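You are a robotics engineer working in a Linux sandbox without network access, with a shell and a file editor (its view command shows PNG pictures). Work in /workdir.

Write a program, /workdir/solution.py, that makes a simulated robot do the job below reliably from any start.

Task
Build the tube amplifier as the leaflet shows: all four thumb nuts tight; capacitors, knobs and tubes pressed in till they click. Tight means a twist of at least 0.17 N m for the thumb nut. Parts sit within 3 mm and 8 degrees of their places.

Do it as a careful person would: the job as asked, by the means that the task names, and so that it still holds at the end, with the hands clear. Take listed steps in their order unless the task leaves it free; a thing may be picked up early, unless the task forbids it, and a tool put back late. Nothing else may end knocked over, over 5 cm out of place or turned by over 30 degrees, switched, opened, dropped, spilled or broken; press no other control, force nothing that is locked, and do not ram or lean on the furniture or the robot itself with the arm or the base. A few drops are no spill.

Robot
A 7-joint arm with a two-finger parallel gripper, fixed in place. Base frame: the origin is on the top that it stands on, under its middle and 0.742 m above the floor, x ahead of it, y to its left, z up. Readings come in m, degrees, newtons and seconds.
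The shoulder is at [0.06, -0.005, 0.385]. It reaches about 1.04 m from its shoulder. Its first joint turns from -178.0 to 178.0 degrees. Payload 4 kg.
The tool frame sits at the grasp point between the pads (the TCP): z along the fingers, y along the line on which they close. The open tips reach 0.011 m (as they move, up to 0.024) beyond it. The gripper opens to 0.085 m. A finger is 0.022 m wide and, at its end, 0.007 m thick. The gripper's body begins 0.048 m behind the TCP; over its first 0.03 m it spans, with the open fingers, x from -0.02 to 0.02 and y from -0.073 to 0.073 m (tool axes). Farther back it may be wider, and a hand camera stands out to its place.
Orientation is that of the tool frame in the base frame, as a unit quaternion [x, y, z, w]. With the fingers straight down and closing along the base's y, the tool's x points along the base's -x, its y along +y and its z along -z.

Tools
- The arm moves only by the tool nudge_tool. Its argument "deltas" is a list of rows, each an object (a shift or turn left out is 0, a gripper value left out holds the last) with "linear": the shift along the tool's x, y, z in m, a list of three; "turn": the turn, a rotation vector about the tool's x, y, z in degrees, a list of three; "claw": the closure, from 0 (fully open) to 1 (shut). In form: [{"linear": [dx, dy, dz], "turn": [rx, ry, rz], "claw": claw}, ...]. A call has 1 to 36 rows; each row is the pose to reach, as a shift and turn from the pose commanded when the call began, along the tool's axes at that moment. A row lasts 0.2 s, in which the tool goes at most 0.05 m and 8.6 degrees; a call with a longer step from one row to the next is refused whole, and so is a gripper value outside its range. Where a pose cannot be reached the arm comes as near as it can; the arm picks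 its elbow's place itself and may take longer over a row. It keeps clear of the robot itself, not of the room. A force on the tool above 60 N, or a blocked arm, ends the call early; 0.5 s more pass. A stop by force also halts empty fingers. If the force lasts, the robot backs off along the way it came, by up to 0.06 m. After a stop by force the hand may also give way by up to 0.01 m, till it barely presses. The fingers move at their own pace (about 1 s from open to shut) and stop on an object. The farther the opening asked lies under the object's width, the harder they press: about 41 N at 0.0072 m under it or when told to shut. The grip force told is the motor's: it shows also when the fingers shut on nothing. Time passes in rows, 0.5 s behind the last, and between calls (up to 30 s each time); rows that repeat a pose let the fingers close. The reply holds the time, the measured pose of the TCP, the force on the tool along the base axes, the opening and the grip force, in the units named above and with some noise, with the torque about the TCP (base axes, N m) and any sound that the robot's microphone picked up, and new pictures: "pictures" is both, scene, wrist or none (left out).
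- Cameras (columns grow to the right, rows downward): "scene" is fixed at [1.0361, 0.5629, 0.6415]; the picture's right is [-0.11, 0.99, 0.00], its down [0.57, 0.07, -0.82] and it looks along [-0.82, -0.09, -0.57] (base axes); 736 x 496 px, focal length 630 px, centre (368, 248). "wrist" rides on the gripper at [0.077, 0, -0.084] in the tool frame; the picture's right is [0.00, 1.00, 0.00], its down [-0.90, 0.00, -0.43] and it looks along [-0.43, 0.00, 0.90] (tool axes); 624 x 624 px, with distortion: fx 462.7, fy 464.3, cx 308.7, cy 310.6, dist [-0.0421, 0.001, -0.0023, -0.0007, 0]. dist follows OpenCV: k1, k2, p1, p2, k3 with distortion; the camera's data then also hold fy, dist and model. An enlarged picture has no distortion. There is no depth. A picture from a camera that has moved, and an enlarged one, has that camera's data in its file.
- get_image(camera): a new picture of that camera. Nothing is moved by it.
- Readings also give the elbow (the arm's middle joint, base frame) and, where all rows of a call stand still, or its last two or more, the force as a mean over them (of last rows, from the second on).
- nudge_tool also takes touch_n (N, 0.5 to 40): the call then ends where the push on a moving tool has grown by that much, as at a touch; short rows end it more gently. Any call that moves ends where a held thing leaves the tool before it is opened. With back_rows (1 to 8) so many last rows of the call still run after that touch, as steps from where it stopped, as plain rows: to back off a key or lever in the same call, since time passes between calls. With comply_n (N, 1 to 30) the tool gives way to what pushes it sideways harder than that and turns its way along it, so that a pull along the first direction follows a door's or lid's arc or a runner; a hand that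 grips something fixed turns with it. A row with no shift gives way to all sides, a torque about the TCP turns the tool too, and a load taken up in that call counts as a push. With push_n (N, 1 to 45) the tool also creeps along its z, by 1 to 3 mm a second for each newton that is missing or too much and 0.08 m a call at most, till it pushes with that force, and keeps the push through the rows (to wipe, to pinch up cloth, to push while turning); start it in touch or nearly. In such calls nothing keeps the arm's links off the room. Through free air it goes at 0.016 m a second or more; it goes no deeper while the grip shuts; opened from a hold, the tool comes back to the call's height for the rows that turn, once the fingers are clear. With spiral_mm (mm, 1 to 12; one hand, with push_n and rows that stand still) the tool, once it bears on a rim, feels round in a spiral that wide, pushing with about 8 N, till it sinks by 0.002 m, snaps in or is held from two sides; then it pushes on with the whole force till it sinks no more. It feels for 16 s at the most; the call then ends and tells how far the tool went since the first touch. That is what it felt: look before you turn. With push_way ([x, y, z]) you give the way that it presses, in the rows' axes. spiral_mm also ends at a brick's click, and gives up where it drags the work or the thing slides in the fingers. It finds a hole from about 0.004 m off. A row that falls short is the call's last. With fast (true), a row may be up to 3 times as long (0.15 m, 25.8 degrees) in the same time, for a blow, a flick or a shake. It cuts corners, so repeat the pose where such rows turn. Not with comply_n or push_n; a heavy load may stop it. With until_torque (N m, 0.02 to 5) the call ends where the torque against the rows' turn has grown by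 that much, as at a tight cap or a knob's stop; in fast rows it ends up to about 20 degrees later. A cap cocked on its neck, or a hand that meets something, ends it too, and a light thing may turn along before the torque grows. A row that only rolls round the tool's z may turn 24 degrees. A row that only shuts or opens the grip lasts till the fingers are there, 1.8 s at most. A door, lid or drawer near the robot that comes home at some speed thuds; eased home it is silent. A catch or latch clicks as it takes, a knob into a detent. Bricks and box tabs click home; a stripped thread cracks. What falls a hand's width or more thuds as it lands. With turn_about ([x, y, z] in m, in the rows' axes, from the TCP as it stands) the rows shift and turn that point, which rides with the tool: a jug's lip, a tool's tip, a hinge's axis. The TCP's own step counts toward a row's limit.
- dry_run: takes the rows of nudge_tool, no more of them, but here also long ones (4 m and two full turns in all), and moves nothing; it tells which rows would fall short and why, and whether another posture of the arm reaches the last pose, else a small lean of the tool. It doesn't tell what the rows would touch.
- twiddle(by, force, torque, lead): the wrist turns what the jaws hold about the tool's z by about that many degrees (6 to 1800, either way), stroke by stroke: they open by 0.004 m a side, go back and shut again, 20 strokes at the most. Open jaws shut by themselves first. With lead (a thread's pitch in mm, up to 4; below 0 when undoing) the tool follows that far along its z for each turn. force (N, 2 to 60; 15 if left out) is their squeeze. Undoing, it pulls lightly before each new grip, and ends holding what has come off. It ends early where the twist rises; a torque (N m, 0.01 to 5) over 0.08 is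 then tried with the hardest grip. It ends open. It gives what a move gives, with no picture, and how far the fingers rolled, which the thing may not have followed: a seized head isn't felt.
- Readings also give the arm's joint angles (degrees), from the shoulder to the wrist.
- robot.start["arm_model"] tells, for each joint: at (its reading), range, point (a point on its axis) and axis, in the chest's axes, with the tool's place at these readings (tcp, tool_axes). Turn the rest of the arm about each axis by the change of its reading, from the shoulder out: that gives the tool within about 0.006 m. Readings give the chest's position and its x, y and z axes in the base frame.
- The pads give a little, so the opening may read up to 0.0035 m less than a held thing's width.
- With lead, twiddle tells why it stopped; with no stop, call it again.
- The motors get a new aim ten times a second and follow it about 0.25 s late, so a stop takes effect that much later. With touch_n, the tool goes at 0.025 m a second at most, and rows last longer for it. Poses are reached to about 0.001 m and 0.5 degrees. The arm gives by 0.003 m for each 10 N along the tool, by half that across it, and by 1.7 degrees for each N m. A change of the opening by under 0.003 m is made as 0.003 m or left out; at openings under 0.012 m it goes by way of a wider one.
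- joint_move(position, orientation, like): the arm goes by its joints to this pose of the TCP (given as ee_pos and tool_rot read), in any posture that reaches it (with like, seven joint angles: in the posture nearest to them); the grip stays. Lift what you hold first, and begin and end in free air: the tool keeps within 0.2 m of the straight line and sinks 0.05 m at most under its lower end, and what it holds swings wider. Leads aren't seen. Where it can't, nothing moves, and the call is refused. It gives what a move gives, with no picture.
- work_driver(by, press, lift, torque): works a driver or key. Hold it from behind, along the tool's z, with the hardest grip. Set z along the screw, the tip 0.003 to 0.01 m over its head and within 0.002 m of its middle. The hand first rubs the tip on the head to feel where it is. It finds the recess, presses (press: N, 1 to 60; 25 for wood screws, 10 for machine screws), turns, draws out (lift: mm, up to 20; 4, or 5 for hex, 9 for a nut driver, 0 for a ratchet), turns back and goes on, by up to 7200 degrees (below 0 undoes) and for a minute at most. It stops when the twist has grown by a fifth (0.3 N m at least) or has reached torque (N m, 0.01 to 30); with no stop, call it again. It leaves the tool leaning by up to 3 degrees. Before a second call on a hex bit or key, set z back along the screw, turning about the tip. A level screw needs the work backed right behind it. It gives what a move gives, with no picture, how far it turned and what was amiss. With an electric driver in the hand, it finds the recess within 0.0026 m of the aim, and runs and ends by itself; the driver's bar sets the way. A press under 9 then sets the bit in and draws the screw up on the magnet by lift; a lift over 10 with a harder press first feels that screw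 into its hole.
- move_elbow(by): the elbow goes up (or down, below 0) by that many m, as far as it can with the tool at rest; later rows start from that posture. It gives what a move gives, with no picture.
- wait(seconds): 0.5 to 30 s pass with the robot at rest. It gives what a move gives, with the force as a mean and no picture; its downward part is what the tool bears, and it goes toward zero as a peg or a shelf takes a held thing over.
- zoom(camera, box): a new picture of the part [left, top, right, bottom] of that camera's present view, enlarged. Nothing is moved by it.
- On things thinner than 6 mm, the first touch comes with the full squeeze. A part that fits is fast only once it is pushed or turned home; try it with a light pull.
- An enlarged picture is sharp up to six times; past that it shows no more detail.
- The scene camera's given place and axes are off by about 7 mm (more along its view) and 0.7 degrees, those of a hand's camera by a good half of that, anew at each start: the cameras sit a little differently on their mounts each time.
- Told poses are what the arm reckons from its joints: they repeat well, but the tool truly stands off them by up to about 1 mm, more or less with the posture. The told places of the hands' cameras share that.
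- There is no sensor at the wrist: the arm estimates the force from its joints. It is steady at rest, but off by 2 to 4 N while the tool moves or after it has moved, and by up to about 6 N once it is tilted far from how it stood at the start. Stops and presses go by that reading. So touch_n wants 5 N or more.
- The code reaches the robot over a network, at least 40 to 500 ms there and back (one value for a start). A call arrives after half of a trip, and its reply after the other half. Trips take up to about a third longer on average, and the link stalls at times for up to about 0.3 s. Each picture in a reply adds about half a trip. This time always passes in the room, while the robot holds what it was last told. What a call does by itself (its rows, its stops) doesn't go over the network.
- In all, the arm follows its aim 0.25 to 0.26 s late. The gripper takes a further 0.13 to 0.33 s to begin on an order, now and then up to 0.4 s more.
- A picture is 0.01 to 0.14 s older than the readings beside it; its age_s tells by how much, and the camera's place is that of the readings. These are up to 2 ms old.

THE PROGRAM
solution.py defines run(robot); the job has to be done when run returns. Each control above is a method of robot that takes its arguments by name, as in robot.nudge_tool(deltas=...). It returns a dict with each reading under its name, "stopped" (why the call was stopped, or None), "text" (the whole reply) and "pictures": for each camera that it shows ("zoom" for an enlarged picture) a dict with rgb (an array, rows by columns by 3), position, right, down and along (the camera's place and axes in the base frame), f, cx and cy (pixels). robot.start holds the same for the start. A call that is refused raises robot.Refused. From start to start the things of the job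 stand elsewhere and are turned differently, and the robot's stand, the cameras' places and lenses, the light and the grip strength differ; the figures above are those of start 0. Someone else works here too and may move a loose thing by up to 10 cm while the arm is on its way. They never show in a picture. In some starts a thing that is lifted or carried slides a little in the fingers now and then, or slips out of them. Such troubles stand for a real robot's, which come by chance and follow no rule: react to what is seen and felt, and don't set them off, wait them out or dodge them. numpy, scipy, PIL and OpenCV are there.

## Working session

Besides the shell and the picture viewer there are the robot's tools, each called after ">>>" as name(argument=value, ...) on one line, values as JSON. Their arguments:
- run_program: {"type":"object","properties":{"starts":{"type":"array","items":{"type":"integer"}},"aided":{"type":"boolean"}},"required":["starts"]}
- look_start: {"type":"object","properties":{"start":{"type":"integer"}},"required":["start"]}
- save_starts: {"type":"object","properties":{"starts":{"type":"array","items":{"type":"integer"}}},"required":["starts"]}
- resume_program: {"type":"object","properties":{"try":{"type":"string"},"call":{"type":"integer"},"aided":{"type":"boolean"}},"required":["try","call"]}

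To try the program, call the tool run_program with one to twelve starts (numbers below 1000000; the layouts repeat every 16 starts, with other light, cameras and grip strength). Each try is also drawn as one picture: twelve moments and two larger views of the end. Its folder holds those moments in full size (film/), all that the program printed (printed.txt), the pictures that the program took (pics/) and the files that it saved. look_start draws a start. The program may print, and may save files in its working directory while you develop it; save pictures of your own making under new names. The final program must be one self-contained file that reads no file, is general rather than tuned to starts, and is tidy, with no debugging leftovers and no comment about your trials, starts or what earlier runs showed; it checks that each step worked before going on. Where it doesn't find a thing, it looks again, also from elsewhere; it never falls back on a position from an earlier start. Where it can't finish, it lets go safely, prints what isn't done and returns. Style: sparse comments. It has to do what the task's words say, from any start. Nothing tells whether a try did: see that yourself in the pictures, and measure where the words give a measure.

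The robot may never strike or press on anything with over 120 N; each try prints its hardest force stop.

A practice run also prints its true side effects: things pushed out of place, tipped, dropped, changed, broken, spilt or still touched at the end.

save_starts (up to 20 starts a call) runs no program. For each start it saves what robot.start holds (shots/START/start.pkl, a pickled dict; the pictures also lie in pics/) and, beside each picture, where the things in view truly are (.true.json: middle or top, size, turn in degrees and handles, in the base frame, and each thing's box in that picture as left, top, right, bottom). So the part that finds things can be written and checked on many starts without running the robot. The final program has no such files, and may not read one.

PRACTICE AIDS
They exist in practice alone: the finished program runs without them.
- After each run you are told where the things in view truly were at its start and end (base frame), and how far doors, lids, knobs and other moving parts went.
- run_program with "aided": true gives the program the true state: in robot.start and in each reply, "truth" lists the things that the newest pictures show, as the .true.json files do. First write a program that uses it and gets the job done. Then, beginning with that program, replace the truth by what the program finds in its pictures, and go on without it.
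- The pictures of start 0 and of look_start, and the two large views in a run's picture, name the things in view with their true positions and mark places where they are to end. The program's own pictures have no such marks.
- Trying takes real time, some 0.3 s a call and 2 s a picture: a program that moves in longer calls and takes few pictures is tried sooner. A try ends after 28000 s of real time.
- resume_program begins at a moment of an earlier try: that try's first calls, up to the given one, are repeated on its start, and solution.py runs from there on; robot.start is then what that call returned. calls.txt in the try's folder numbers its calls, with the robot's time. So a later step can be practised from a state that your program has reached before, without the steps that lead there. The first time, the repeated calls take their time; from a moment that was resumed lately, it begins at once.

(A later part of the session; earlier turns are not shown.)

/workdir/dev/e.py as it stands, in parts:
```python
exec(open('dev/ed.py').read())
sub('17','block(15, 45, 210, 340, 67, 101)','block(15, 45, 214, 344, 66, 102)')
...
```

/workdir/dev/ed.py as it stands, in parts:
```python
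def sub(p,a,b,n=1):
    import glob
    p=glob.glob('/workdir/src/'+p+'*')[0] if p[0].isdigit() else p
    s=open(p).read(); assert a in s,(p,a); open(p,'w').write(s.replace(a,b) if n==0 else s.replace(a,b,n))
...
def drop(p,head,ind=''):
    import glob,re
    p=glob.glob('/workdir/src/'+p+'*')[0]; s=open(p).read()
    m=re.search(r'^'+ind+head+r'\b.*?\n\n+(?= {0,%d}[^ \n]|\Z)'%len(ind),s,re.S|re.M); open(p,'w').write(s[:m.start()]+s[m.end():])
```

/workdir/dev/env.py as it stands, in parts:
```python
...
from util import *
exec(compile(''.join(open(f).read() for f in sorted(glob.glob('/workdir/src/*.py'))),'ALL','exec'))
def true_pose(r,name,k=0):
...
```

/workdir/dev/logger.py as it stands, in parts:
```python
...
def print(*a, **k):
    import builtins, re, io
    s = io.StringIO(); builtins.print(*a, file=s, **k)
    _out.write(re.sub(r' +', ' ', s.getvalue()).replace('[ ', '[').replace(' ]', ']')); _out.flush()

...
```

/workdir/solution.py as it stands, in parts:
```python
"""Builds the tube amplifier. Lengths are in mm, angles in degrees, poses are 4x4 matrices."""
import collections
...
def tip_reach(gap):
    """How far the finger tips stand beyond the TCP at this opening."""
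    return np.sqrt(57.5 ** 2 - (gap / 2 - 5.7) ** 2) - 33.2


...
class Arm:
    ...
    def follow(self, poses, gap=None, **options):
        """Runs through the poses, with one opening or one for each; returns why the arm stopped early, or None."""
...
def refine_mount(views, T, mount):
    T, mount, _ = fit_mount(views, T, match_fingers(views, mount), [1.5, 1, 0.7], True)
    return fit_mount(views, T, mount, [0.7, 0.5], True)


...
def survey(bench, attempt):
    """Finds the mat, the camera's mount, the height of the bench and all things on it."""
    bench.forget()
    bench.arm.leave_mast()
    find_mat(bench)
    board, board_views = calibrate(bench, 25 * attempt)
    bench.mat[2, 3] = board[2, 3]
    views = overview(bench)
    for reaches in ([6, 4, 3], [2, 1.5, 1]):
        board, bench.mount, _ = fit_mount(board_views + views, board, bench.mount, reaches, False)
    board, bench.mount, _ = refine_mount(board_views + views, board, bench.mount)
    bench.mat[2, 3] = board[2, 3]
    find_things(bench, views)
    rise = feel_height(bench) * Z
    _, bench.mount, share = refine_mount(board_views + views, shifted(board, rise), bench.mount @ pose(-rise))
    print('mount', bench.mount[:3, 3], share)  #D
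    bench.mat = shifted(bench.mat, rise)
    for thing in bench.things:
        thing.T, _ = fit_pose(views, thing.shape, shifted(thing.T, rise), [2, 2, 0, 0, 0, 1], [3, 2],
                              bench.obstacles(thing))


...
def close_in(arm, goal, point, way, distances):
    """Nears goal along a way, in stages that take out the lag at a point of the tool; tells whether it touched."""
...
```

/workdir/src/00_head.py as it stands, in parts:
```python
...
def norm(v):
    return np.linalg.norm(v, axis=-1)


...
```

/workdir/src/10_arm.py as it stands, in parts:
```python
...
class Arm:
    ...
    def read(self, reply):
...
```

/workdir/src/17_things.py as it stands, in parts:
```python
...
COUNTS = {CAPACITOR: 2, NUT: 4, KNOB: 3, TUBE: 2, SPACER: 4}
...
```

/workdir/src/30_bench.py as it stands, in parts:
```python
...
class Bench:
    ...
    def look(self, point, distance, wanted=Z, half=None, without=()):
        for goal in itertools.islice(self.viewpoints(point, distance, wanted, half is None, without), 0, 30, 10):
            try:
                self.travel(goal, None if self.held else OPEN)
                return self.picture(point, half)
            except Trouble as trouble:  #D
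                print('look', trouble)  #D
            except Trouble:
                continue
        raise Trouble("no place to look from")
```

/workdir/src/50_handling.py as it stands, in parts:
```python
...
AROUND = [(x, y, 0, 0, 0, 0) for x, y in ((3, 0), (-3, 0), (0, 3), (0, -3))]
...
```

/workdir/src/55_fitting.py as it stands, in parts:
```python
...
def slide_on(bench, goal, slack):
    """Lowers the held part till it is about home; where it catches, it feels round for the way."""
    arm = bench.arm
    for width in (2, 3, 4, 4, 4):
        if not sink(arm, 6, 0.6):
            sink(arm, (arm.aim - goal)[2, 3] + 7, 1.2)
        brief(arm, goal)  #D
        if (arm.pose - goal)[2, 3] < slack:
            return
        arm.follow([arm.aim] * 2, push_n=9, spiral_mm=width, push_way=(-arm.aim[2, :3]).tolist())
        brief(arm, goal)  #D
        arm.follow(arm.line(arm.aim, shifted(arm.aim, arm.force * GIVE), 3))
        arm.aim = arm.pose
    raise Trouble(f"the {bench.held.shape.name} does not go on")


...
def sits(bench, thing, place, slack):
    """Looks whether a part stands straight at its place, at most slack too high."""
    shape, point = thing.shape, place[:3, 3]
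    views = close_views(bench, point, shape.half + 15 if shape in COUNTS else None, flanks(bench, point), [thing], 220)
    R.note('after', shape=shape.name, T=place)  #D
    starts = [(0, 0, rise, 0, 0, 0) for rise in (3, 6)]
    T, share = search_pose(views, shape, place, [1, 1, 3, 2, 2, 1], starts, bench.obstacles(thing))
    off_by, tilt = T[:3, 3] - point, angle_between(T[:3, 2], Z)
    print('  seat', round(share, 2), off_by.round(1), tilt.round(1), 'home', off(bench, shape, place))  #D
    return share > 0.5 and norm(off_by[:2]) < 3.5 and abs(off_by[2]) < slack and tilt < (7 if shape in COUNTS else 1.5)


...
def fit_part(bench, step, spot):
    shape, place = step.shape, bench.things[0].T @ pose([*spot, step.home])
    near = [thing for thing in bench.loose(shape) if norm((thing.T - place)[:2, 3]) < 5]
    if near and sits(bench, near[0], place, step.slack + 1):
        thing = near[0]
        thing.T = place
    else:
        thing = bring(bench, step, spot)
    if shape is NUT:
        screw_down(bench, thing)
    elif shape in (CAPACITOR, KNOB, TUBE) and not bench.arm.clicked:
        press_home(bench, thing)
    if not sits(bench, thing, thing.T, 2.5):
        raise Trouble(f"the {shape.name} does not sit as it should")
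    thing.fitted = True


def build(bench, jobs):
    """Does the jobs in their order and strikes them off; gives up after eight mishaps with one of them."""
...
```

```bash
cd /workdir; cat src/40*.py src/50*.py
```

```text
# ---------------------------------------------------------------- planning

Move = collections.namedtuple("Move", "cost pitch width gap grip take leave")
BACK = pose(-45 * Z)
LIFT = 16 * Z
PITCHES = (0, 10, 20, 30, 35, 45, 55, 60, 75, 90, 105, 120, 135, 150)


def grips(shape, pitch):
    """Ways to hold a thing across its handle with the hand pitched against it: costs and poses in the tool frame."""
    middle, half, tip = shape.handle.T[:3, 3], shape.handle.half[2] - 1, tip_reach(2 * shape.handle.half[0])
    line = middle + np.linspace(-half, half, 40)[:, None] * Z
    found = []
    for along, bite, side in itertools.product(np.linspace(-1, 1, 3) * (half - 6) if half > 8 else [0],
                                               (1, 2, 3, 4, 5, 7, 9, 12), (-8, -4, 0, 4, 8) if pitch else [0]):
        grip = pose([side, 0, tip - bite], rot(pitch * Y) @ DOWN @ rot(90 * Z)) @ pose(-middle - along * Z)
        x, _, z = apply(grip, line).T
        touching = (np.abs(x) < 10.5) & (z < tip - 0.5)
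        length = touching.mean() * 2 * half
        if length > min(half, 8) and not (shape is TUBE and touching[0]):
            inset = np.mean(tip - z[touching])
            cost = (3 * max(1 - length / min(2 * half, 18), 0) + 5 / inset + max(inset - 11, 0) / 4
                    + (x[touching].mean() / 7) ** 2 + (shape is TUBE) * (along / 20 + 2 * touching[:4].any()))
            found.append((cost, grip))
    return tuple(map(np.array, zip(*found)))


def grip_families(shape, steepest):
    """Groups of like grips, as (pitch, width, costs, poses in the tool frame)."""
    handle = shape.handle
    for pitch in sorted({way * pitch for way in (-1, 1) for pitch in PITCHES if pitch <= steepest}, key=abs):
        costs, held = grips(shape, pitch)
        for turn in {BOARD: (0, 180), PLATE: (0, 90, 180, 270)}.get(shape, [0]):
            yield pitch, 2 * handle.half[0], costs, held @ handle.T @ turned(turn * Z) @ inverse(handle.T)
    for way in (-90, 90) * (steepest == 180):
        bites = np.array([0.8, 0.5, 0.3]) * shape.radius
        yield 90, 2 * shape.half, 6 + 5 / bites, pose((tip_reach(2 * shape.half) - bites[:, None]) * Z, rot(way * X))


def reach_cost(arm, tools):
    """How awkward it is to work at these tool poses."""
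    lean = angle_between(tools[..., :3, 2], -Z)
    stops = (tools, shifted(tools, 3 * LIFT), tools @ BACK, arm.raised(tools @ BACK, 150, 60))
    return (np.max([strain(arm.posture(T)) for T in stops], axis=0)
            + (lean / 50) ** 2 + 100 * (lean > 80) + 2 * np.abs(tools[..., 2, 1]))


def room_cost(tools, gaps, solids, rise, back=BACK):
    """How cramped it is to come, grip and go at these tool poses; 100 where the hand does not fit."""
    hand = np.concatenate([hand_spheres(gap) for gap in gaps])
    fingers, rest = hand[hand[:, 3] < 5], hand[hand[:, 3] >= 5]
    cost, behind = np.zeros(len(tools)), tools @ back
    for part, stop in ((fingers[fingers[:, 2] > fingers[:, 2].max() - 3], tools), (rest, tools), (fingers, tools),
                       (fingers, 0.7 * tools + 0.3 * behind), (fingers, behind), (rest, behind),
                       (rest, shifted(tools, rise)), (rest, shifted(behind, LIFT))):
        least, enough = (3, 14) if part is rest else (1, 2.5)
        left = cost < 100
        room = clearance(stop[left], part, solids, enough)
        cost[left] = np.maximum(cost[left], np.where(room < least, 100, 1.5 * (enough - room) / (enough - least)))
    return cost


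def plan_move(bench, thing, places, steepest=180, pitch_cost=0.0, skew=0):
    """The best way to take a thing and leave it at one of the places, or None.

    With skew, the closing fingers turn the thing by that angle.
    """
    arm, shape, solids = bench.arm, thing.shape, bench.obstacles(thing)
    starts, spins = [thing.T], np.eye(4)[None]
    if isinstance(shape, Round):
        axis = thing.T[:3, 2]
        pivots = [Z, -Z] if abs(axis[2]) < 0.5 else rot(np.arange(0, 360, 45)[:, None] * Z) @ X
        axes = list(rot(skew * np.array(pivots)) @ axis) if skew else [axis]
        axes += [-axis for axis in axes if shape is SPACER and axis[2] < 0.8]
        starts = [pose(thing.T[:3, 3], rot(heading(axis) * Z) @ rot(angle_between(axis, Z) * Y)) for axis in axes]
        spins = turned(np.arange(0, 360, 10)[:, None] * Z)
    ends = [np.concatenate([T @ spins for T in poses]) for poses in (starts, places)]
    best = Move(50, *[None] * 6)
    for pitch, width, costs, held in grip_families(shape, steepest):
        gaps = np.minimum([width + 10 + skew, width + 8], OPEN)
        total = costs + pitch_cost * abs(pitch) + thing.failed.count((width, pitch)) * 2
        rough = [reach_cost(arm, end @ inverse(held[costs.argmin()])) for end in ends]
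        chosen = []
        for end, gap, reach, rise, later in zip(ends, gaps, rough, (LIFT, 3 * LIFT), (rough[1].min(), 0)):
            tools = end @ inverse(held)[:, None]
            left = total[:, None] + reach + later < best.cost
            extra = np.full(left.shape, 100.0)
            if left.any():
                extra[left] = room_cost(tools[left], (gap, width), solids, rise)
                extra[extra < 100] += reach_cost(arm, tools[extra < 100])
            total = total + extra.min(1)
            chosen.append(tools[np.arange(len(held)), extra.argmin(1)])
        k = total.argmin()
        if total[k] < best.cost:
            best = Move(total[k], pitch, width, gaps[0], held[k], chosen[0][k], chosen[1][k])
    return best if best.width else None


def free_spots(bench, count, without=()):
    """Points on the mat or the table, in easy reach, with room round them and well in from the table's edge."""
    local = (grid(440, 220, 20) - 80 * Y).reshape(-1, 3)
    points = apply(bench.mat, local)
    around = bench.ground(points[:, None] + grid(40, 40, 20).reshape(-1, 3))
    points[:, 2] = around.max(1)
    fixed = bench.obstacles(*without)
    room = np.min([solid.distance(points + 6 * Z) for solid in fixed if solid.half[0] < 400], axis=0)
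    out = (points - bench.arm.shoulder)[:, :2]
    unfit = (np.ptp(around, axis=1) > 1) | (room < 30) | (norm(out) > 690)
    cost = (np.abs(norm(out) - 600) / 4 + 3 * np.maximum(heading(out) - 70, 0) - np.minimum(room, 90)
            + np.maximum(-240 - local[:, 1], 0) / 2 + 1000 * unfit)
    found = []
    for _ in range(count):
        found.append(points[cost.argmin()])
        cost += 100 * (norm(points - found[-1]) < 90)
    return found


def plan_regrasp(bench, thing):
    """A move that leaves a part where it is easier to take: upright, about to tip upright, or else on its side."""
    arm, shape, spots = bench.arm, thing.shape, free_spots(bench, 5, [thing])

    def resting(tilt, sides, count):
        turns = [(spot, rot((heading(arm.shoulder - spot) + side) * Z) @ rot(tilt * Y))
                 for spot in spots[:count] for side in sides]
        return np.array([pose(spot + shape.depth(R[:, 2]) * Z, R) for spot, R in turns])

    lying = resting(92 if shape is TUBE else 90, range(-100, 101, 25), 5)
    costs, held = grips(shape, 55)
    tools = lying @ turned(np.array([[[90]], [[-90]]]) * Z) @ inverse(held[costs.argmin()])
    tools = np.where(tools[0, :, 2:3, 2:3] < 0, tools[0], tools[1])
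    later = reach_cost(arm, tools) + room_cost(shifted(tools, LIFT), [OPEN], bench.obstacles(thing), LIFT)
    choices = [(resting(0, [0], 3), 90)] * (shape is not TUBE)
    choices += [(resting(30, (120, 180, 240), 2), 90)] * (shape in (NUT, KNOB)) + [(lying[np.argsort(later)[:8]], 180)]
    for skew in (0, 20, 35, 50) if abs(thing.T[2, 2]) < 0.5 else (0, 10):
        for places, steepest in choices:
            if move := plan_move(bench, thing, places, steepest - skew, skew=skew):
                return move
    return None


def leanings(step, rolls):
    leans = itertools.product(range(0, 360, step), (4, 20, 35, 47, 57, 66, 73, 79), rolls)
    side, lean, roll = np.array(list(leans)).T[..., None]
    return rot(side * Z) @ rot(lean * Y) @ DOWN @ rot(roll * Z)


def tips_at(points, turns, gap, finger=0):
    """Tool poses that have the lowest edge or corner of both finger tips, or of one, at the points."""
    low = np.clip(-3 * turns[..., 2, :], -1, 1) * [11, 3.75 if finger else gap / 2 + 7.5, 0]
    return (pose(points, turns) @ pose(-low - [0, finger * (gap / 2 + 3.75), tip_reach(gap)])).reshape(-1, 4, 4)


def pockets(bench, thing, solids):
    """Places round a part where the hand could grip it: their points, closing lines and the skew that they allow."""
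    arm, shape, centre, axis = bench.arm, thing.shape, thing.T[:3, 3], thing.T[:3, 2]
    points = np.r_[centre[:2], bench.ground(centre) + 4] + grid(120, 120, 15).reshape(-1, 3)
    points = points[clearance(pose(points), as_spheres(rim(0, 0, shape.radius, 0)[0]), solids) > 0]
    turns, found = leanings(12, (-20, 0, 20, 180)), []
    for skew in (0, 35)[:1 + (abs(axis[2]) < 0.5)]:
        gap = 2 * shape.radius + 10 + skew
        tools = arm.within_reach(tips_at(points[:, None] - 2 * Z, turns, gap))
        tools = np.random.default_rng(0).permutation(tools)[:30000]
        tools = tools[room_cost(tools, [gap], solids, LIFT) < 100]
        tools = tools[reach_cost(arm, tools) < 100]
        found.append((tools[:, :3, 3] + tip_reach(gap) * tools[:, :3, 2], tools[:, :3, 1], np.full(len(tools), skew)))
    return [np.concatenate(column) for column in zip(*found)]


def remoteness(T, points, lines, skews):
    """How far a part at T has to be shifted and turned to get into the nearest few of these pockets."""
    turn = np.maximum(np.abs(90 - angle_between(lines, T[:3, 2])) - skews, 0)
    return np.sort(np.r_[np.hypot(norm((points - T[:3, 3])[:, :2]), 0.8 * turn), np.full(60, 200)])[:60].mean()


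def pushed(T, along, shift):
    """About where a part gets to if the point that far along its axis is pushed by the shift."""
    axis = T[:3, 2] * [1, 1, 0]
    spin = np.cross(axis, shift) * along / (400 + along ** 2)
    return nudged(T, np.r_[shift - np.cross(spin, along * axis), np.degrees(spin)])


def strokes(arm, thing, pushes, gap, finger, solids):
    """For each push the best way to make it with a finger tip: its cost and the tool's first pose."""
    shape, centre, axis = thing.shape, thing.T[:3, 3], thing.T[:3, 2]
    below, above, hand = shape.depth(axis), shape.depth(-axis), hand_spheres(gap)
    tip = hand[(hand[:, 2] > tip_reach(gap) - 16) & (finger * hand[:, 1] >= 0)]
    turns = leanings(4, range(0, 360, 45))
    tools = tips_at(centre + above * Z, turns, gap, finger)
    rough = (strain(arm.posture(shifted(tools, 15 * unit(arm.shoulder - centre)))) + turns[:, 2, 2]
             - clearance(tools, hand, solids, 12))
    turns = turns[np.argsort(rough + np.random.default_rng(len(thing.failed)).uniform(0, 3, len(rough)))[:150]]
    for along, shift in pushes:
        way = unit(shift)
        rolls = abs(axis[2]) < 0.4 and abs(axis @ way) < 0.3
        points = [centre + along * axis * [1, 1, 0] - back * way + height * Z
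                  for back in range(3, int(shape.depth(np.array([1, 0, abs(axis @ way)]))) + 15, 4)
                  for height in (2.5 - below, 0, above - 5, above - 2)]
        tools = arm.within_reach(tips_at(np.array(points)[:, None], turns, gap, finger))
        before, after = (clearance(shifted(tools, ahead * way), tip, thing.solids) for ahead in (0, 5))
        square = (before - after) / 5
        fits = (before > -2.5) & (after < 0) & ((before > 2) & (square > 0.6) | rolls & (square > -0.1))
        bite = -clearance(shifted(tools, 10 * way), tip[tip[:, 3] == 0], thing.solids)
        cost = np.where(fits, 10 * (1 - square) + (before < 2) + 3 * np.maximum(4.5 - bite, 0), 100.0)
        for stop in (tools, shifted(tools, shift), shifted(tools, shift / 2)):
            cost[cost < 100] += room_cost(stop[cost < 100], [gap], solids, 3 * LIFT, np.eye(4))
            cost[cost < 100] += reach_cost(arm, stop[cost < 100])
        yield min(zip(cost, tools), key=lambda one: one[0], default=(100, None))


def plan_shove(bench, thing):
    """A push that gets a part nearer to where it can be gripped: opening, tool pose, point pushed and shift."""
    arm, shape = bench.arm, thing.shape
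    solids = [solid for solid in bench.obstacles(thing) if solid.distance(thing.T[:3, 3]) < 400]
    goals, gains, pushes, found = pockets(bench, thing, solids), [], [], []
    for along, side in itertools.product((-22, -10, 0, 10, 22) if shape is TUBE else [0], range(0, 360, 15)):
        path = np.linspace(0, 40 * rot((heading(thing.T[:3, 2]) + side) * Z) @ X, 9)
        poses = np.array([pushed(thing.T, along, 0.75 * shift) for shift in path])
        room = clearance(shifted(poses, 3 * Z), as_spheres(shape.skin), solids)
        far = [remoteness(T, *goals) for T in poses[:np.cumprod(room > min(room[0], 1) - 0.5).sum()]]
        if far[0] - min(far) > 1.5:
            gains.append(far[0] - min(far))
            pushes.append((along, path[max(np.argmin(far), 3)]))
    for gap, finger in ((0, 0), (OPEN, 1), (OPEN, -1)):
        for gain, (along, shift), (cost, tool) in zip(gains, pushes, strokes(arm, thing, pushes, gap, finger, solids)):
            if cost < 100:
                found.append((cost - gain + 3 * thing.failed.count((gap, along)), gap, tool, along, shift))
    print('   strokes', len(goals[0]), round(remoteness(thing.T, *goals)), len(pushes), [(round(c), round(g), a, round(norm(s)), round(heading(s) - heading(bench.mat[:3, 0]))) for c, g, t, a, s in sorted(found, key=lambda one: one[0])[:3]])  #D
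    if not found:
        raise Trouble(f"the hand does not get at the {shape.name}")
    return min(found, key=lambda one: one[0])[1:]


# ---------------------------------------------------------------- handling

FOUND = 0.58
AROUND = [(x, y, 0, 0, 0, 0) for x, y in ((3, 0), (-3, 0), (0, 3), (0, -3))]


def top_evidence(view, palette, shape, T):
    """Above 0 where the end that the view shows says that T has the part the right way round."""
    facing = unit(view.eye - T[:3, 3]) @ T[:3, 2]
    middle, around = (view.project(apply(T, rim(0, 0, radius, np.sign(facing) * shape.half)[0])) for radius in (2, 6))
    if abs(facing) < 0.25 or not view.shows(around).all():
        return 0.0
    middle, around = sample(view.rgb, middle), sample(view.rgb, around)
    if shape is CAPACITOR:
        return facing * (1 - 2 * palette.likeness(shape, middle).mean())
    return facing * np.clip(1 + (tones(middle)[2].mean() - tones(around)[2].mean()) / 0.15, -2, 1)


def spot_slab(bench, thing, views, half):
    """Finds the board or the plate in the views, flat on the mat or else at any tilt; tells whether it did."""
    point = np.r_[thing.T[:2, 3], bench.mat[2, 3]]
    T, share = match_slab(bench, views, thing.shape, point, half, [thing])
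    for rise, hints in ((45, [thing.T]), (15, []), (70, [])):
        if share < 0.85:
            fit = match_slab(bench, views, thing.shape, point + rise * Z, half, [thing], True, hints)
            T, share = fit if fit[1] > share + 0.05 else (T, share)
    print('inspect', thing.shape.name, round(share, 2), where(bench, T))  #D
    if share > 0.65:
        thing.T = T
    return share > 0.65


def inspect(bench, thing):
    """Takes a close look at a loose thing; tells whether it is still there."""
    shape, point, axis = thing.shape, thing.T[:3, 3], thing.T[:3, 2]
    if shape not in COUNTS:
        return spot_slab(bench, thing, close_views(bench, point, None, flanks(bench, point), [thing]), 260)
    sides = flanks(bench, point) if abs(axis[2]) > 0.7 else [Z + 0.6 * axis, Z - 0.6 * axis]
    views = close_views(bench, point, 30 + shape.half, sides, [thing])
    score, T = match_near(bench, views, shape, apply(thing.T, shape.core * Z), 10 + shape.half / 2, [thing])
    print('inspect', shape.name, round(score, 2), T is not None and where(bench, T), end=' ')  #D
    if score < 0.65 * SURE[shape]:
        return False
    if shape in (CAPACITOR, KNOB):
        up = sum(top_evidence(view, bench.palette, shape, T) for view in views)
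    else:
        up = 1 if shape is TUBE else T[2, 2]
    print('up', round(up, 2), off(bench, shape, T))  #D
    thing.T = T if up > 0 else T @ turned(180 * X)
    return True


def close_in(arm, goal, point, way, distances):
    """Nears goal along a way, in stages that take out the lag at a point of the tool; tells whether it touched."""
    lag = np.zeros(3)
    for distance in distances:
        stop = shifted(goal, -distance * way)
        if arm.follow(arm.line(arm.aim, shifted(stop, lag), 5 if distance > 5 else 2, 3), touch_n=9):
            return True
        lag += 0.7 * (apply(stop, point) - apply(arm.pose, point))
    print('  lag', (apply(stop, point) - apply(arm.pose, point)).round(1), end=' ')  #D
    return False


def take(bench, thing, move):
    arm, shape = bench.arm, thing.shape
    small, others = shape in COUNTS, bench.obstacles(thing)
    thing.failed.append((move.width, move.pitch))
    bench.travel(move.take @ BACK, move.gap, move.take)
    view = bench.picture(thing.T[:3, 3], small and shape.half + 20)
    R.note('take', shape=shape.name, T=thing.T)  #D
    T, share = search_pose([view], shape, thing.T, [2, 2, not small, 3 * small, 3 * small, 3], AROUND, others)
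    print('  take', move.pitch, round(move.cost, 1), round(share, 2), (T - thing.T)[:2, 3], end=' ')  #D
    if hidden(apply(thing.T, shape.skin), view.eye, others).mean() > 0.6:
        T = thing.T
    elif share < FOUND:
        raise Trouble(f"the {shape.name} is not where it was")
    tool, thing.T = shifted(move.take, (T - thing.T)[:3, 3]), T
    if close_in(arm, tool, tip_reach(move.gap) * Z, tool[:3, 2], (26, 16, 4, 0)):
        raise Trouble(f"the fingers do not get round the {shape.name}")
    arm.follow([arm.aim], 0)
    print('gap', round(arm.gap, 1), arm.reply['finger_force'], arm.force)  #D
    if abs(arm.gap + 1 - move.width) > (4.5 if shape is TUBE else 3.5):
        arm.follow([arm.aim], move.gap)
        raise Trouble(f"the fingers have missed the {shape.name}")
    bench.held, bench.grip = thing, inverse(arm.pose) @ tool @ move.grip
    bench.grip[1, 3] = move.grip[1, 3]
    if small or thing.rest is None or not bench.on_plinth(thing):
        thing.rest = tool @ move.grip
    if arm.follow(arm.line(arm.aim, shifted(arm.aim, LIFT), 4), touch_n=12 if small else 20):
        raise Trouble(f"the {shape.name} does not come up")
    if check_grip(bench) > 5:
        raise Trouble(f"the {shape.name} slides in the fingers")


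def check_grip(bench):
    """Sees how the held thing sits in the fingers; returns how far it has slid."""
    arm, shape, old = bench.arm, bench.held.shape, bench.grip
    if arm.gap < 6:
        raise Trouble(f"the {shape.name} has slipped out")
    view = bench.picture((arm.pose @ old)[:3, 3], shape in COUNTS and shape.half + 16)
    R.note('grip', shape=shape.name, grip=old, mount=bench.mount)  #D
    down = -unit(view.tool[2, :3] * [1, 0, 1])
    starts = [np.r_[far * rot(side * Y) @ down, turn * Y]
              for side, turn in ((0, 0), (-40, 0), (40, 0), (0, -12), (0, 12))
              for far in (4, 8, 12, 16, 0, -4) if far or turn]
    spread = [2, 0.5, 1.5, 1, 5, 1]
    T, share = search_pose([view], shape, view.tool @ old, spread, starts, view.blinds, view.tool[:3, :3])
    new = inverse(view.tool) @ T  #D
    print('  grip', round(share, 2), (new - old)[:3, 3].round(1), rotvec(new[:3, :3] @ old[:3, :3].T).round(1), off(bench, shape, T))  #D
    if share < FOUND:
        raise Trouble(f"the {shape.name} does not sit in the fingers as it should")
    bench.grip = inverse(view.tool) @ T
    return norm((bench.grip - old)[:3, 3])


def aimed(bench, tool, place):
    """The tool's pose, near the given one, that has the held thing at the place."""
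    if bench.held.shape in COUNTS:
        now = (tool @ bench.grip)[:3, :3]
        place = pose(place[:3, 3], rot(swing(now[:, 2], place[:3, 2])) @ now)
    return place @ inverse(bench.grip)


def sink(arm, depth, step, force=9):
    return arm.follow(arm.line(arm.aim, shifted(arm.aim, -depth * Z), step), touch_n=force)


def let_go(bench):
    arm, thing = bench.arm, bench.held
    thing.T, bench.held = arm.pose @ bench.grip, None
    arm.follow([arm.aim], arm.gap + 8)


def back_off(arm):
    arm.follow(arm.line(arm.aim, arm.aim @ BACK, 10))


def put_down(bench, move):
    arm, place = bench.arm, move.leave @ move.grip
    bench.travel(shifted(move.leave, 40 * Z), beyond=move.leave)
    with contextlib.suppress(Trouble):
        check_grip(bench)
    goal = aimed(bench, move.leave, place)
    if not close_in(arm, goal, bench.grip[:3, 3], -Z, (20, 14, 4)):
        sink(arm, 12, 0.6, 6)
    print('  put', (arm.pose - goal)[:3, 3], where(bench, place))  #D
    bench.held.failed.pop()
    let_go(bench)
    back_off(arm)


def free_hand(bench):
    """Gets the hand empty and clear after a mishap; what it still holds goes back to where it came from."""
    arm, thing = bench.arm, bench.held
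    if thing and arm.gap > 6:
        back = thing.rest @ inverse(bench.grip)
        if norm((back - arm.pose)[:2, 3]) > 20:
            arm.follow(arm.line(arm.aim, shifted(arm.aim, 50 * Z), 3), touch_n=25)
            with contextlib.suppress(Trouble):
                bench.travel(shifted(back, 45 * Z), beyond=back)
    if thing and arm.gap > 6:
        sink(arm, arm.pose[2, 3] - bench.mat[2, 3] + 10, 2, 7)
        let_go(bench)
    elif thing:
        thing.T, bench.held = arm.pose @ bench.grip, None
        thing.T[2, 3] = bench.ground(thing.T[:3, 3]) + 10
    back_off(arm)


def seek(bench, thing):
    """Looks for a thing that is gone from its place: nearby at first, then all over the bench."""
    shape, point = thing.shape, thing.T[:3, 3]
    out = unit((point - bench.arm.shoulder) * [1, 1, 0])
    if shape in COUNTS:
        bench.things.remove(thing)
    known, views = len(bench.things), []
    for sides in (flanks(bench, point), [Z + 0.35 * out, Z - 0.45 * out], None):
        views += close_views(bench, point, None, sides, [thing], 360) if sides else overview(bench)
        R.note('seek', count=len(views), point=point, shape=shape.name); save(bench, f'seek{R.n}')  #D
        if shape in COUNTS:
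            add_parts(bench, views, shape, atop=True)
        if len(bench.things) > known or shape not in COUNTS and spot_slab(bench, thing, views, 260 if sides else 580):
            break
    for found in bench.things[known:]:
        found.failed = thing.failed


def shove(bench, thing):
    """Pushes or rolls a part along with a finger tip."""
    arm = bench.arm
    thing.failed.append(None)
    gap, tool, along, shift = plan_shove(bench, thing)
    thing.failed[-1] = (gap, along)
    bench.travel(shifted(tool, 3 * LIFT), gap, tool)
    touched = close_in(arm, tool, tip_reach(gap) * Z, -Z, (26, 12, 4, 0))
    stopped = arm.follow(arm.line(arm.aim, shifted(arm.aim, shift), 2), touch_n=14)
    print('PUSH', thing.shape.name, round(gap), touched, stopped, (arm.pose - tool)[:3, 3].round(1), shift.round(1), R.n)  #D
    arm.follow(arm.line(arm.aim, shifted(arm.aim, 3 * LIFT), 8))
    thing.T = pushed(thing.T, along, 0.6 * (arm.pose - tool)[:3, 3] * [1, 1, 0])


def fetch(bench, step, place):
    """Takes a loose part in a grip that can bring it to the place, if need be by way of other grips or a push."""
    shape = step.shape

    def plan(thing):
        return plan_move(bench, thing, [place], step.steepest, 0.05)

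    def bother(thing):
        return 12 * len(thing.failed) + (plan(thing) or [20])[0] - 100 * bench.on_plinth(thing)

    for turn in range(12):
        if not bench.loose(shape):
            add_parts(bench, overview(bench), shape, atop=True)
        loose = bench.loose(shape)
        if not loose:
            raise Trouble(f"no {shape.name} is to be seen")
        thing = min(loose, key=bother) if loose[1:] else loose[0]
        if not inspect(bench, thing):
            thing.failed.append(None)
            seek(bench, thing)
            continue
        direct, detour = plan(thing), None
        if shape in COUNTS and (not direct or direct.cost > 9 + 2 * turn):
            detour = plan_regrasp(bench, thing)
        if direct and (not detour or direct.cost < detour.cost + 5):
            take(bench, thing, direct)
            return direct
        if detour:
            take(bench, thing, detour)
            put_down(bench, detour)
        elif shape in COUNTS:
            shove(bench, thing)
        else:
            break
    raise Trouble(f"there is no way to grip the {shape.name}")
```

```bash
cd /workdir; export OMP_NUM_THREADS=1; cp -r src bak/src_ctx7; cat > /tmp/fix.py <<'EOF'
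exec(open('dev/ed.py').read())
sub('55', '''    starts = [(0, 0, rise, 0, 0, 0) for rise in (3, 6)]
''', '''    starts = [(0, 0, 3, 0, 0, 0), (0, 0, 6, 0, 0, 0), *AROUND]
''')
sub('55', '''    return share > 0.5 and norm(off_by[:2]) < 3.5 and abs(off_by[2]) < slack and tilt < (7 if shape in COUNTS else 1.5)
''', '''    return (share > (0.35 if bench.arm.clicked else 0.5) and norm(off_by[:2]) < 3.5 and abs(off_by[2]) < slack
            and tilt < (7 if shape in COUNTS else 1.5))
''')
sub('55', '''    thing.fitted = True
''', '''    thing.fitted, bench.arm.clicked = True, False
''')
sub('55', '''    for width in (2, 3, 4, 4, 4):
''', '''    for width, push in ((2, 9), (3, 9), (4, 9), (4, 12), (4, 12), (4, 12)):
''')
sub('55', 'push_n=9, spiral_mm=width', 'push_n=push, spiral_mm=width')
sub('55', '''        except Trouble as trouble:
            print(f"survey: {trouble}")
        else:
            build(bench, jobs)
            with contextlib.suppress(Trouble):
''', '''        except (Trouble, robot.Refused) as trouble:
            print(f"survey: {trouble}")
        else:
            with contextlib.suppress(Trouble, robot.Refused):
                build(bench, jobs)
''')
EOF
python3 /tmp/fix.py; cat dev/ed.py; cat dev/inj.py; cat dev/tail.py; grep -c "#D" src/*.py
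```

```text
def sub(p,a,b,n=1):
    import glob
    p=glob.glob('/workdir/src/'+p+'*')[0] if p[0].isdigit() else p
    s=open(p).read(); assert a in s,(p,a); open(p,'w').write(s.replace(a,b) if n==0 else s.replace(a,b,n))
def put(p,text):
    """replace top-level function/class (or method, if text is indented) of the same name; append if new"""
    import glob,re
    p=glob.glob('/workdir/src/'+p+'*')[0]; s=open(p).read(); text=text.strip('\n')
    ind,head=re.match(r'( *)((?:def|class) \w+)',text).groups()
    m=re.search(r'^'+ind+head+r'\b.*?(?=\n\n+ {0,%d}[^ \n]|\n*\Z)'%len(ind),s,re.S|re.M)
    open(p,'w').write(s[:m.start()]+text+s[m.end():] if m else s.rstrip('\n')+('\n\n' if ind else '\n\n\n')+text+'\n\n\n')
def drop(p,head,ind=''):
    import glob,re
    p=glob.glob('/workdir/src/'+p+'*')[0]; s=open(p).read()
    m=re.search(r'^'+ind+head+r'\b.*?\n\n+(?= {0,%d}[^ \n]|\Z)'%len(ind),s,re.S|re.M); open(p,'w').write(s[:m.start()]+s[m.end():])
# injected slips: each kind of part is let go once on its way; nuts are not screwed down
_glide=Bench.glide; _done=set(); _rng=None
def glide(s,stops,gap=None):
    global _rng
    arm=s.arm; _rng=_rng or np.random.default_rng(int(s.robot.start['pictures']['wrist']['rgb'].sum()))
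    if s.held and len(stops)==3 and s.held.shape not in _done and (s.held.shape not in COUNTS or _rng.random()<.6):
        _done.add(s.held.shape)
        P=[T for a,b in zip([arm.aim,*stops],stops) for T in arm.line(a,b)]; k=int(_rng.uniform(.15,1)*len(P))+1; P=P[:k+2]
        arm.follow(P,[None]*(len(P)-3)+[arm.gap+6]*3); arm.follow([arm.aim],0); print('INJECT',s.held.shape.name,where(s,arm.pose@s.grip),R.n)
        raise Trouble('injected')
    return _glide(s,stops,gap)
Bench.glide=glide
def screw_down(b,t): t.T=shifted(t.T,6.3*Z)

_run = run
def run(robot):
    import traceback, resource
    global R
    R = Logged(robot)
    try: _run(R)
    except Exception: print(traceback.format_exc())
    open('rss.txt','w').write(f'{resource.getrusage(0).ru_maxrss//1024} MB {time.process_time():.0f} s\n')
src/00_head.py:0
src/05_shapes.py:0
src/10_arm.py:0
src/17_things.py:0
src/20_vision.py:0
src/25_finding.py:0
src/27_parts.py:0
src/30_bench.py:6
src/33_spot.py:5
src/40_planning.py:1
src/45_survey.py:3
src/50_handling.py:13
src/55_fitting.py:14
```

```bash
cd /workdir; export OMP_NUM_THREADS=1; cat > dev/final.py <<'EOF'
import glob, re, ast, sys
s = ''.join(open(p).read() for p in sorted(glob.glob('/workdir/src/*.py')))
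s = '\n'.join(l for l in s.split('\n') if not l.rstrip().endswith('#D'))
for a, b in [("    touched = close_in(arm, tool, tip_reach(gap) * Z, -Z, (26, 12, 4, 0))\n    stopped = arm.follow(", "    close_in(arm, tool, tip_reach(gap) * Z, -Z, (26, 12, 4, 0))\n    arm.follow("),
             ("    _, bench.mount, share = refine_mount(", "    _, bench.mount, _ = refine_mount(")]:
    assert a in s, a
    s = s.replace(a, b)
s = re.sub(r'\n{4,}', '\n\n\n', s).rstrip('\n') + '\n'
out = sys.argv[1] if sys.argv[1:] else '/workdir/solution.py'
open(out, 'w').write(s)
tree = ast.parse(s)
for k, l in enumerate(s.split('\n'), 1):
    if len(l) > 120 or l != l.rstrip(): print('LONG/WS', k, len(l), l[:80])
loads = [n.id for n in ast.walk(tree) if isinstance(n, ast.Name) and isinstance(n.ctx, ast.Load)] + [n.attr for n in ast.walk(tree) if isinstance(n, ast.Attribute) and isinstance(n.ctx, ast.Load)]
import builtins
top = set()
for n in tree.body:
    if isinstance(n, (ast.FunctionDef, ast.ClassDef)): top.add(n.name)
    elif isinstance(n, (ast.Import, ast.ImportFrom)): top |= {(a.asname or a.name) for a in n.names}
    else: top |= {m.id for m in ast.walk(n) if isinstance(m, ast.Name) and isinstance(m.ctx, ast.Store)}
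print('unused top', [t for t in top if t not in loads])
for f in ast.walk(tree):
    if isinstance(f, ast.FunctionDef):
        if f.name not in loads and not f.name.startswith('__'): print('unused def', f.name)
        st = {m.id for m in ast.walk(f) if isinstance(m, ast.Name) and isinstance(m.ctx, ast.Store)} | {a.arg for m in ast.walk(f) if isinstance(m, ast.arguments) for a in m.args + m.kwonlyargs + [x for x in (m.vararg, m.kwarg) if x]} | {m.name for m in ast.walk(f) if isinstance(m, (ast.FunctionDef, ast.ExceptHandler)) and m is not f and m.name}
        ld = {m.id for m in ast.walk(f) if isinstance(m, ast.Name) and isinstance(m.ctx, ast.Load)}
        if st - ld - {'_', 'self'}: print('unused local', f.name, st - ld - {'_', 'self'})
        if f in tree.body and ld - st - top - set(dir(builtins)): print('UNDEFINED', f.name, ld - st - top - set(dir(builtins)))
print('unused attrs', {n.attr for n in ast.walk(tree) if isinstance(n, ast.Attribute) and isinstance(n.ctx, ast.Store)} - set(loads))
print(len(s.split('\n')), 'lines')
EOF
python3 dev/final.py /tmp/final.py; grep -n "print(\|R\.n\|save(\|#" /tmp/final.py; grep -n -B3 -A3 "^SURE\|^class Patch" /tmp/final.py
```

```text
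unused top ['run']
unused local guess_poses {'score'}
unused def run
unused def on_plane
unused attrs set()
1951 lines
82:# ---------------------------------------------------------------- shapes
230:# ---------------------------------------------------------------- the arm
234:GIVE = np.array([0.2, 0.2, 0.5])  # mm per N
432:# ---------------------------------------------------------------- the things
486:# A part goes to each spot of the plinth, at the height home, over a mark whose top is at the height top.
487:# It slides on till it is at most slack short of home; the hand may lean by up to steepest.
498:# ---------------------------------------------------------------- seeing
650:# ---------------------------------------------------------------- finding
837:# ---------------------------------------------------------------- moving and looking
1142:# ---------------------------------------------------------------- planning
1373:# ---------------------------------------------------------------- surveying
1514:# ---------------------------------------------------------------- handling
1740:# ---------------------------------------------------------------- building
1932:            print(f"{step.shape.name}: {trouble}")
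1944:            print(f"survey: {trouble}")
1950:    print("Not done: " + ", ".join(step.shape.name for step, _ in jobs) if jobs else "The amplifier is built.")
750-    return nudged(T, middle)
751-
752-
753:class Patch:
754-    """A square of a view round a point, with its edges' directions as doubled angles."""
755-
756-    def __init__(self, view, point, half, density):
--
1018-        raise Trouble("no place to look from")
1019-
1020-
1021:SURE = {CAPACITOR: 0.5, NUT: 0.6, KNOB: 0.6, TUBE: 0.47, SPACER: 0.6}
1022-
1023-
1024-def blobs(bench, views, shape, atop):
```

```bash
cd /workdir; export OMP_NUM_THREADS=1; grep -ln "on_plane" dev/*.py; cat > /tmp/fix.py <<'EOF'
exec(open('dev/ed.py').read())
drop('20', 'def on_plane', '    ')
sub('33', 'SURE = {', '# ---------------------------------------------------------------- spotting parts\n\nSURE = {')
sub('00', '"""Builds the tube amplifier. Lengths are in mm, angles in degrees, poses are 4x4 matrices."""',
'''"""Builds the tube amplifier: surveys the bench with the hand's camera, then fits the parts in the leaflet's order.

Lengths are in mm, angles in degrees, poses are 4x4 matrices.
"""''')
EOF
python3 /tmp/fix.py; python3 dev/final.py; python3 -c "import solution; print('ok')"; sed -n 500,545p solution.py; time timeout 500 python3 dev/kin.py 3 4 | tail -5
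```

```text
unused top ['run']
unused local guess_poses {'score'}
unused def run
unused attrs set()
1951 lines
ok

# ---------------------------------------------------------------- seeing

class View:
    """One picture. mount corrects the place and the lens that its camera is told to have."""

    def __init__(self, picture, mount):
        self.rgb = np.asarray(picture["rgb"], np.uint8)
        self.focal = np.array([picture["f"], picture.get("fy", picture["f"])], float)
        self.centre = np.array([picture["cx"], picture["cy"]]) - 0.5
        axes = Rotation.from_matrix(np.array([picture[key] for key in ("right", "down", "along")]).T)
        self.told = pose(1000 * np.array(picture["position"]), axes.as_matrix())
        self.clear = np.ones(self.rgb.shape[:2], np.uint8)
        self.remount(mount)

    def remount(self, mount):
        self.pose = self.told @ mount
        self.eye, self.back = self.pose[:3, 3], inverse(self.pose)

    def pixels(self, local):
        return local[..., :2] / np.maximum(local[..., 2:], 1) * self.focal + self.centre

    def project(self, points):
        return self.pixels(apply(self.back, points))

    def scale(self, point):
        """Pixels per mm at that point."""
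        return self.focal[0] / max((point - self.eye) @ self.pose[:3, 2], 1)

    @functools.lru_cache(maxsize=6)
    def soft(self, sigma):
        return cv2.GaussianBlur(self.rgb.astype(np.float32), (0, 0), sigma)

    def shows(self, pixels):
        return sample(self.clear, pixels, cv2.INTER_NEAREST, cv2.BORDER_CONSTANT) > 0

    def cover(self, corners):
        """Marks what lies behind a convex body as not seen."""
        corners = corners[(corners - self.eye) @ self.pose[:3, 2] > 0]
        if len(corners):
            hull = cv2.convexHull(np.clip(self.project(corners), -3e4, 3e4).astype(np.int32))
            cv2.fillConvexPoly(self.clear, hull, 0)

    def without(self, solids):
        view = copy.copy(self)
        view.clear = self.clear.copy()
3 (3, 3) left 0 puts 4 push 0 jm 2 aside [0, 0, 0, 0, 0, 0, 0, 0, 0, 0, 0, 0, 0, 0, 0] 0.48 50s HARD itor c9 p35 s0 | HARD acer c12 p35 s0
real	0m50.574s
user	0m49.582s
sys	0m0.714s
```

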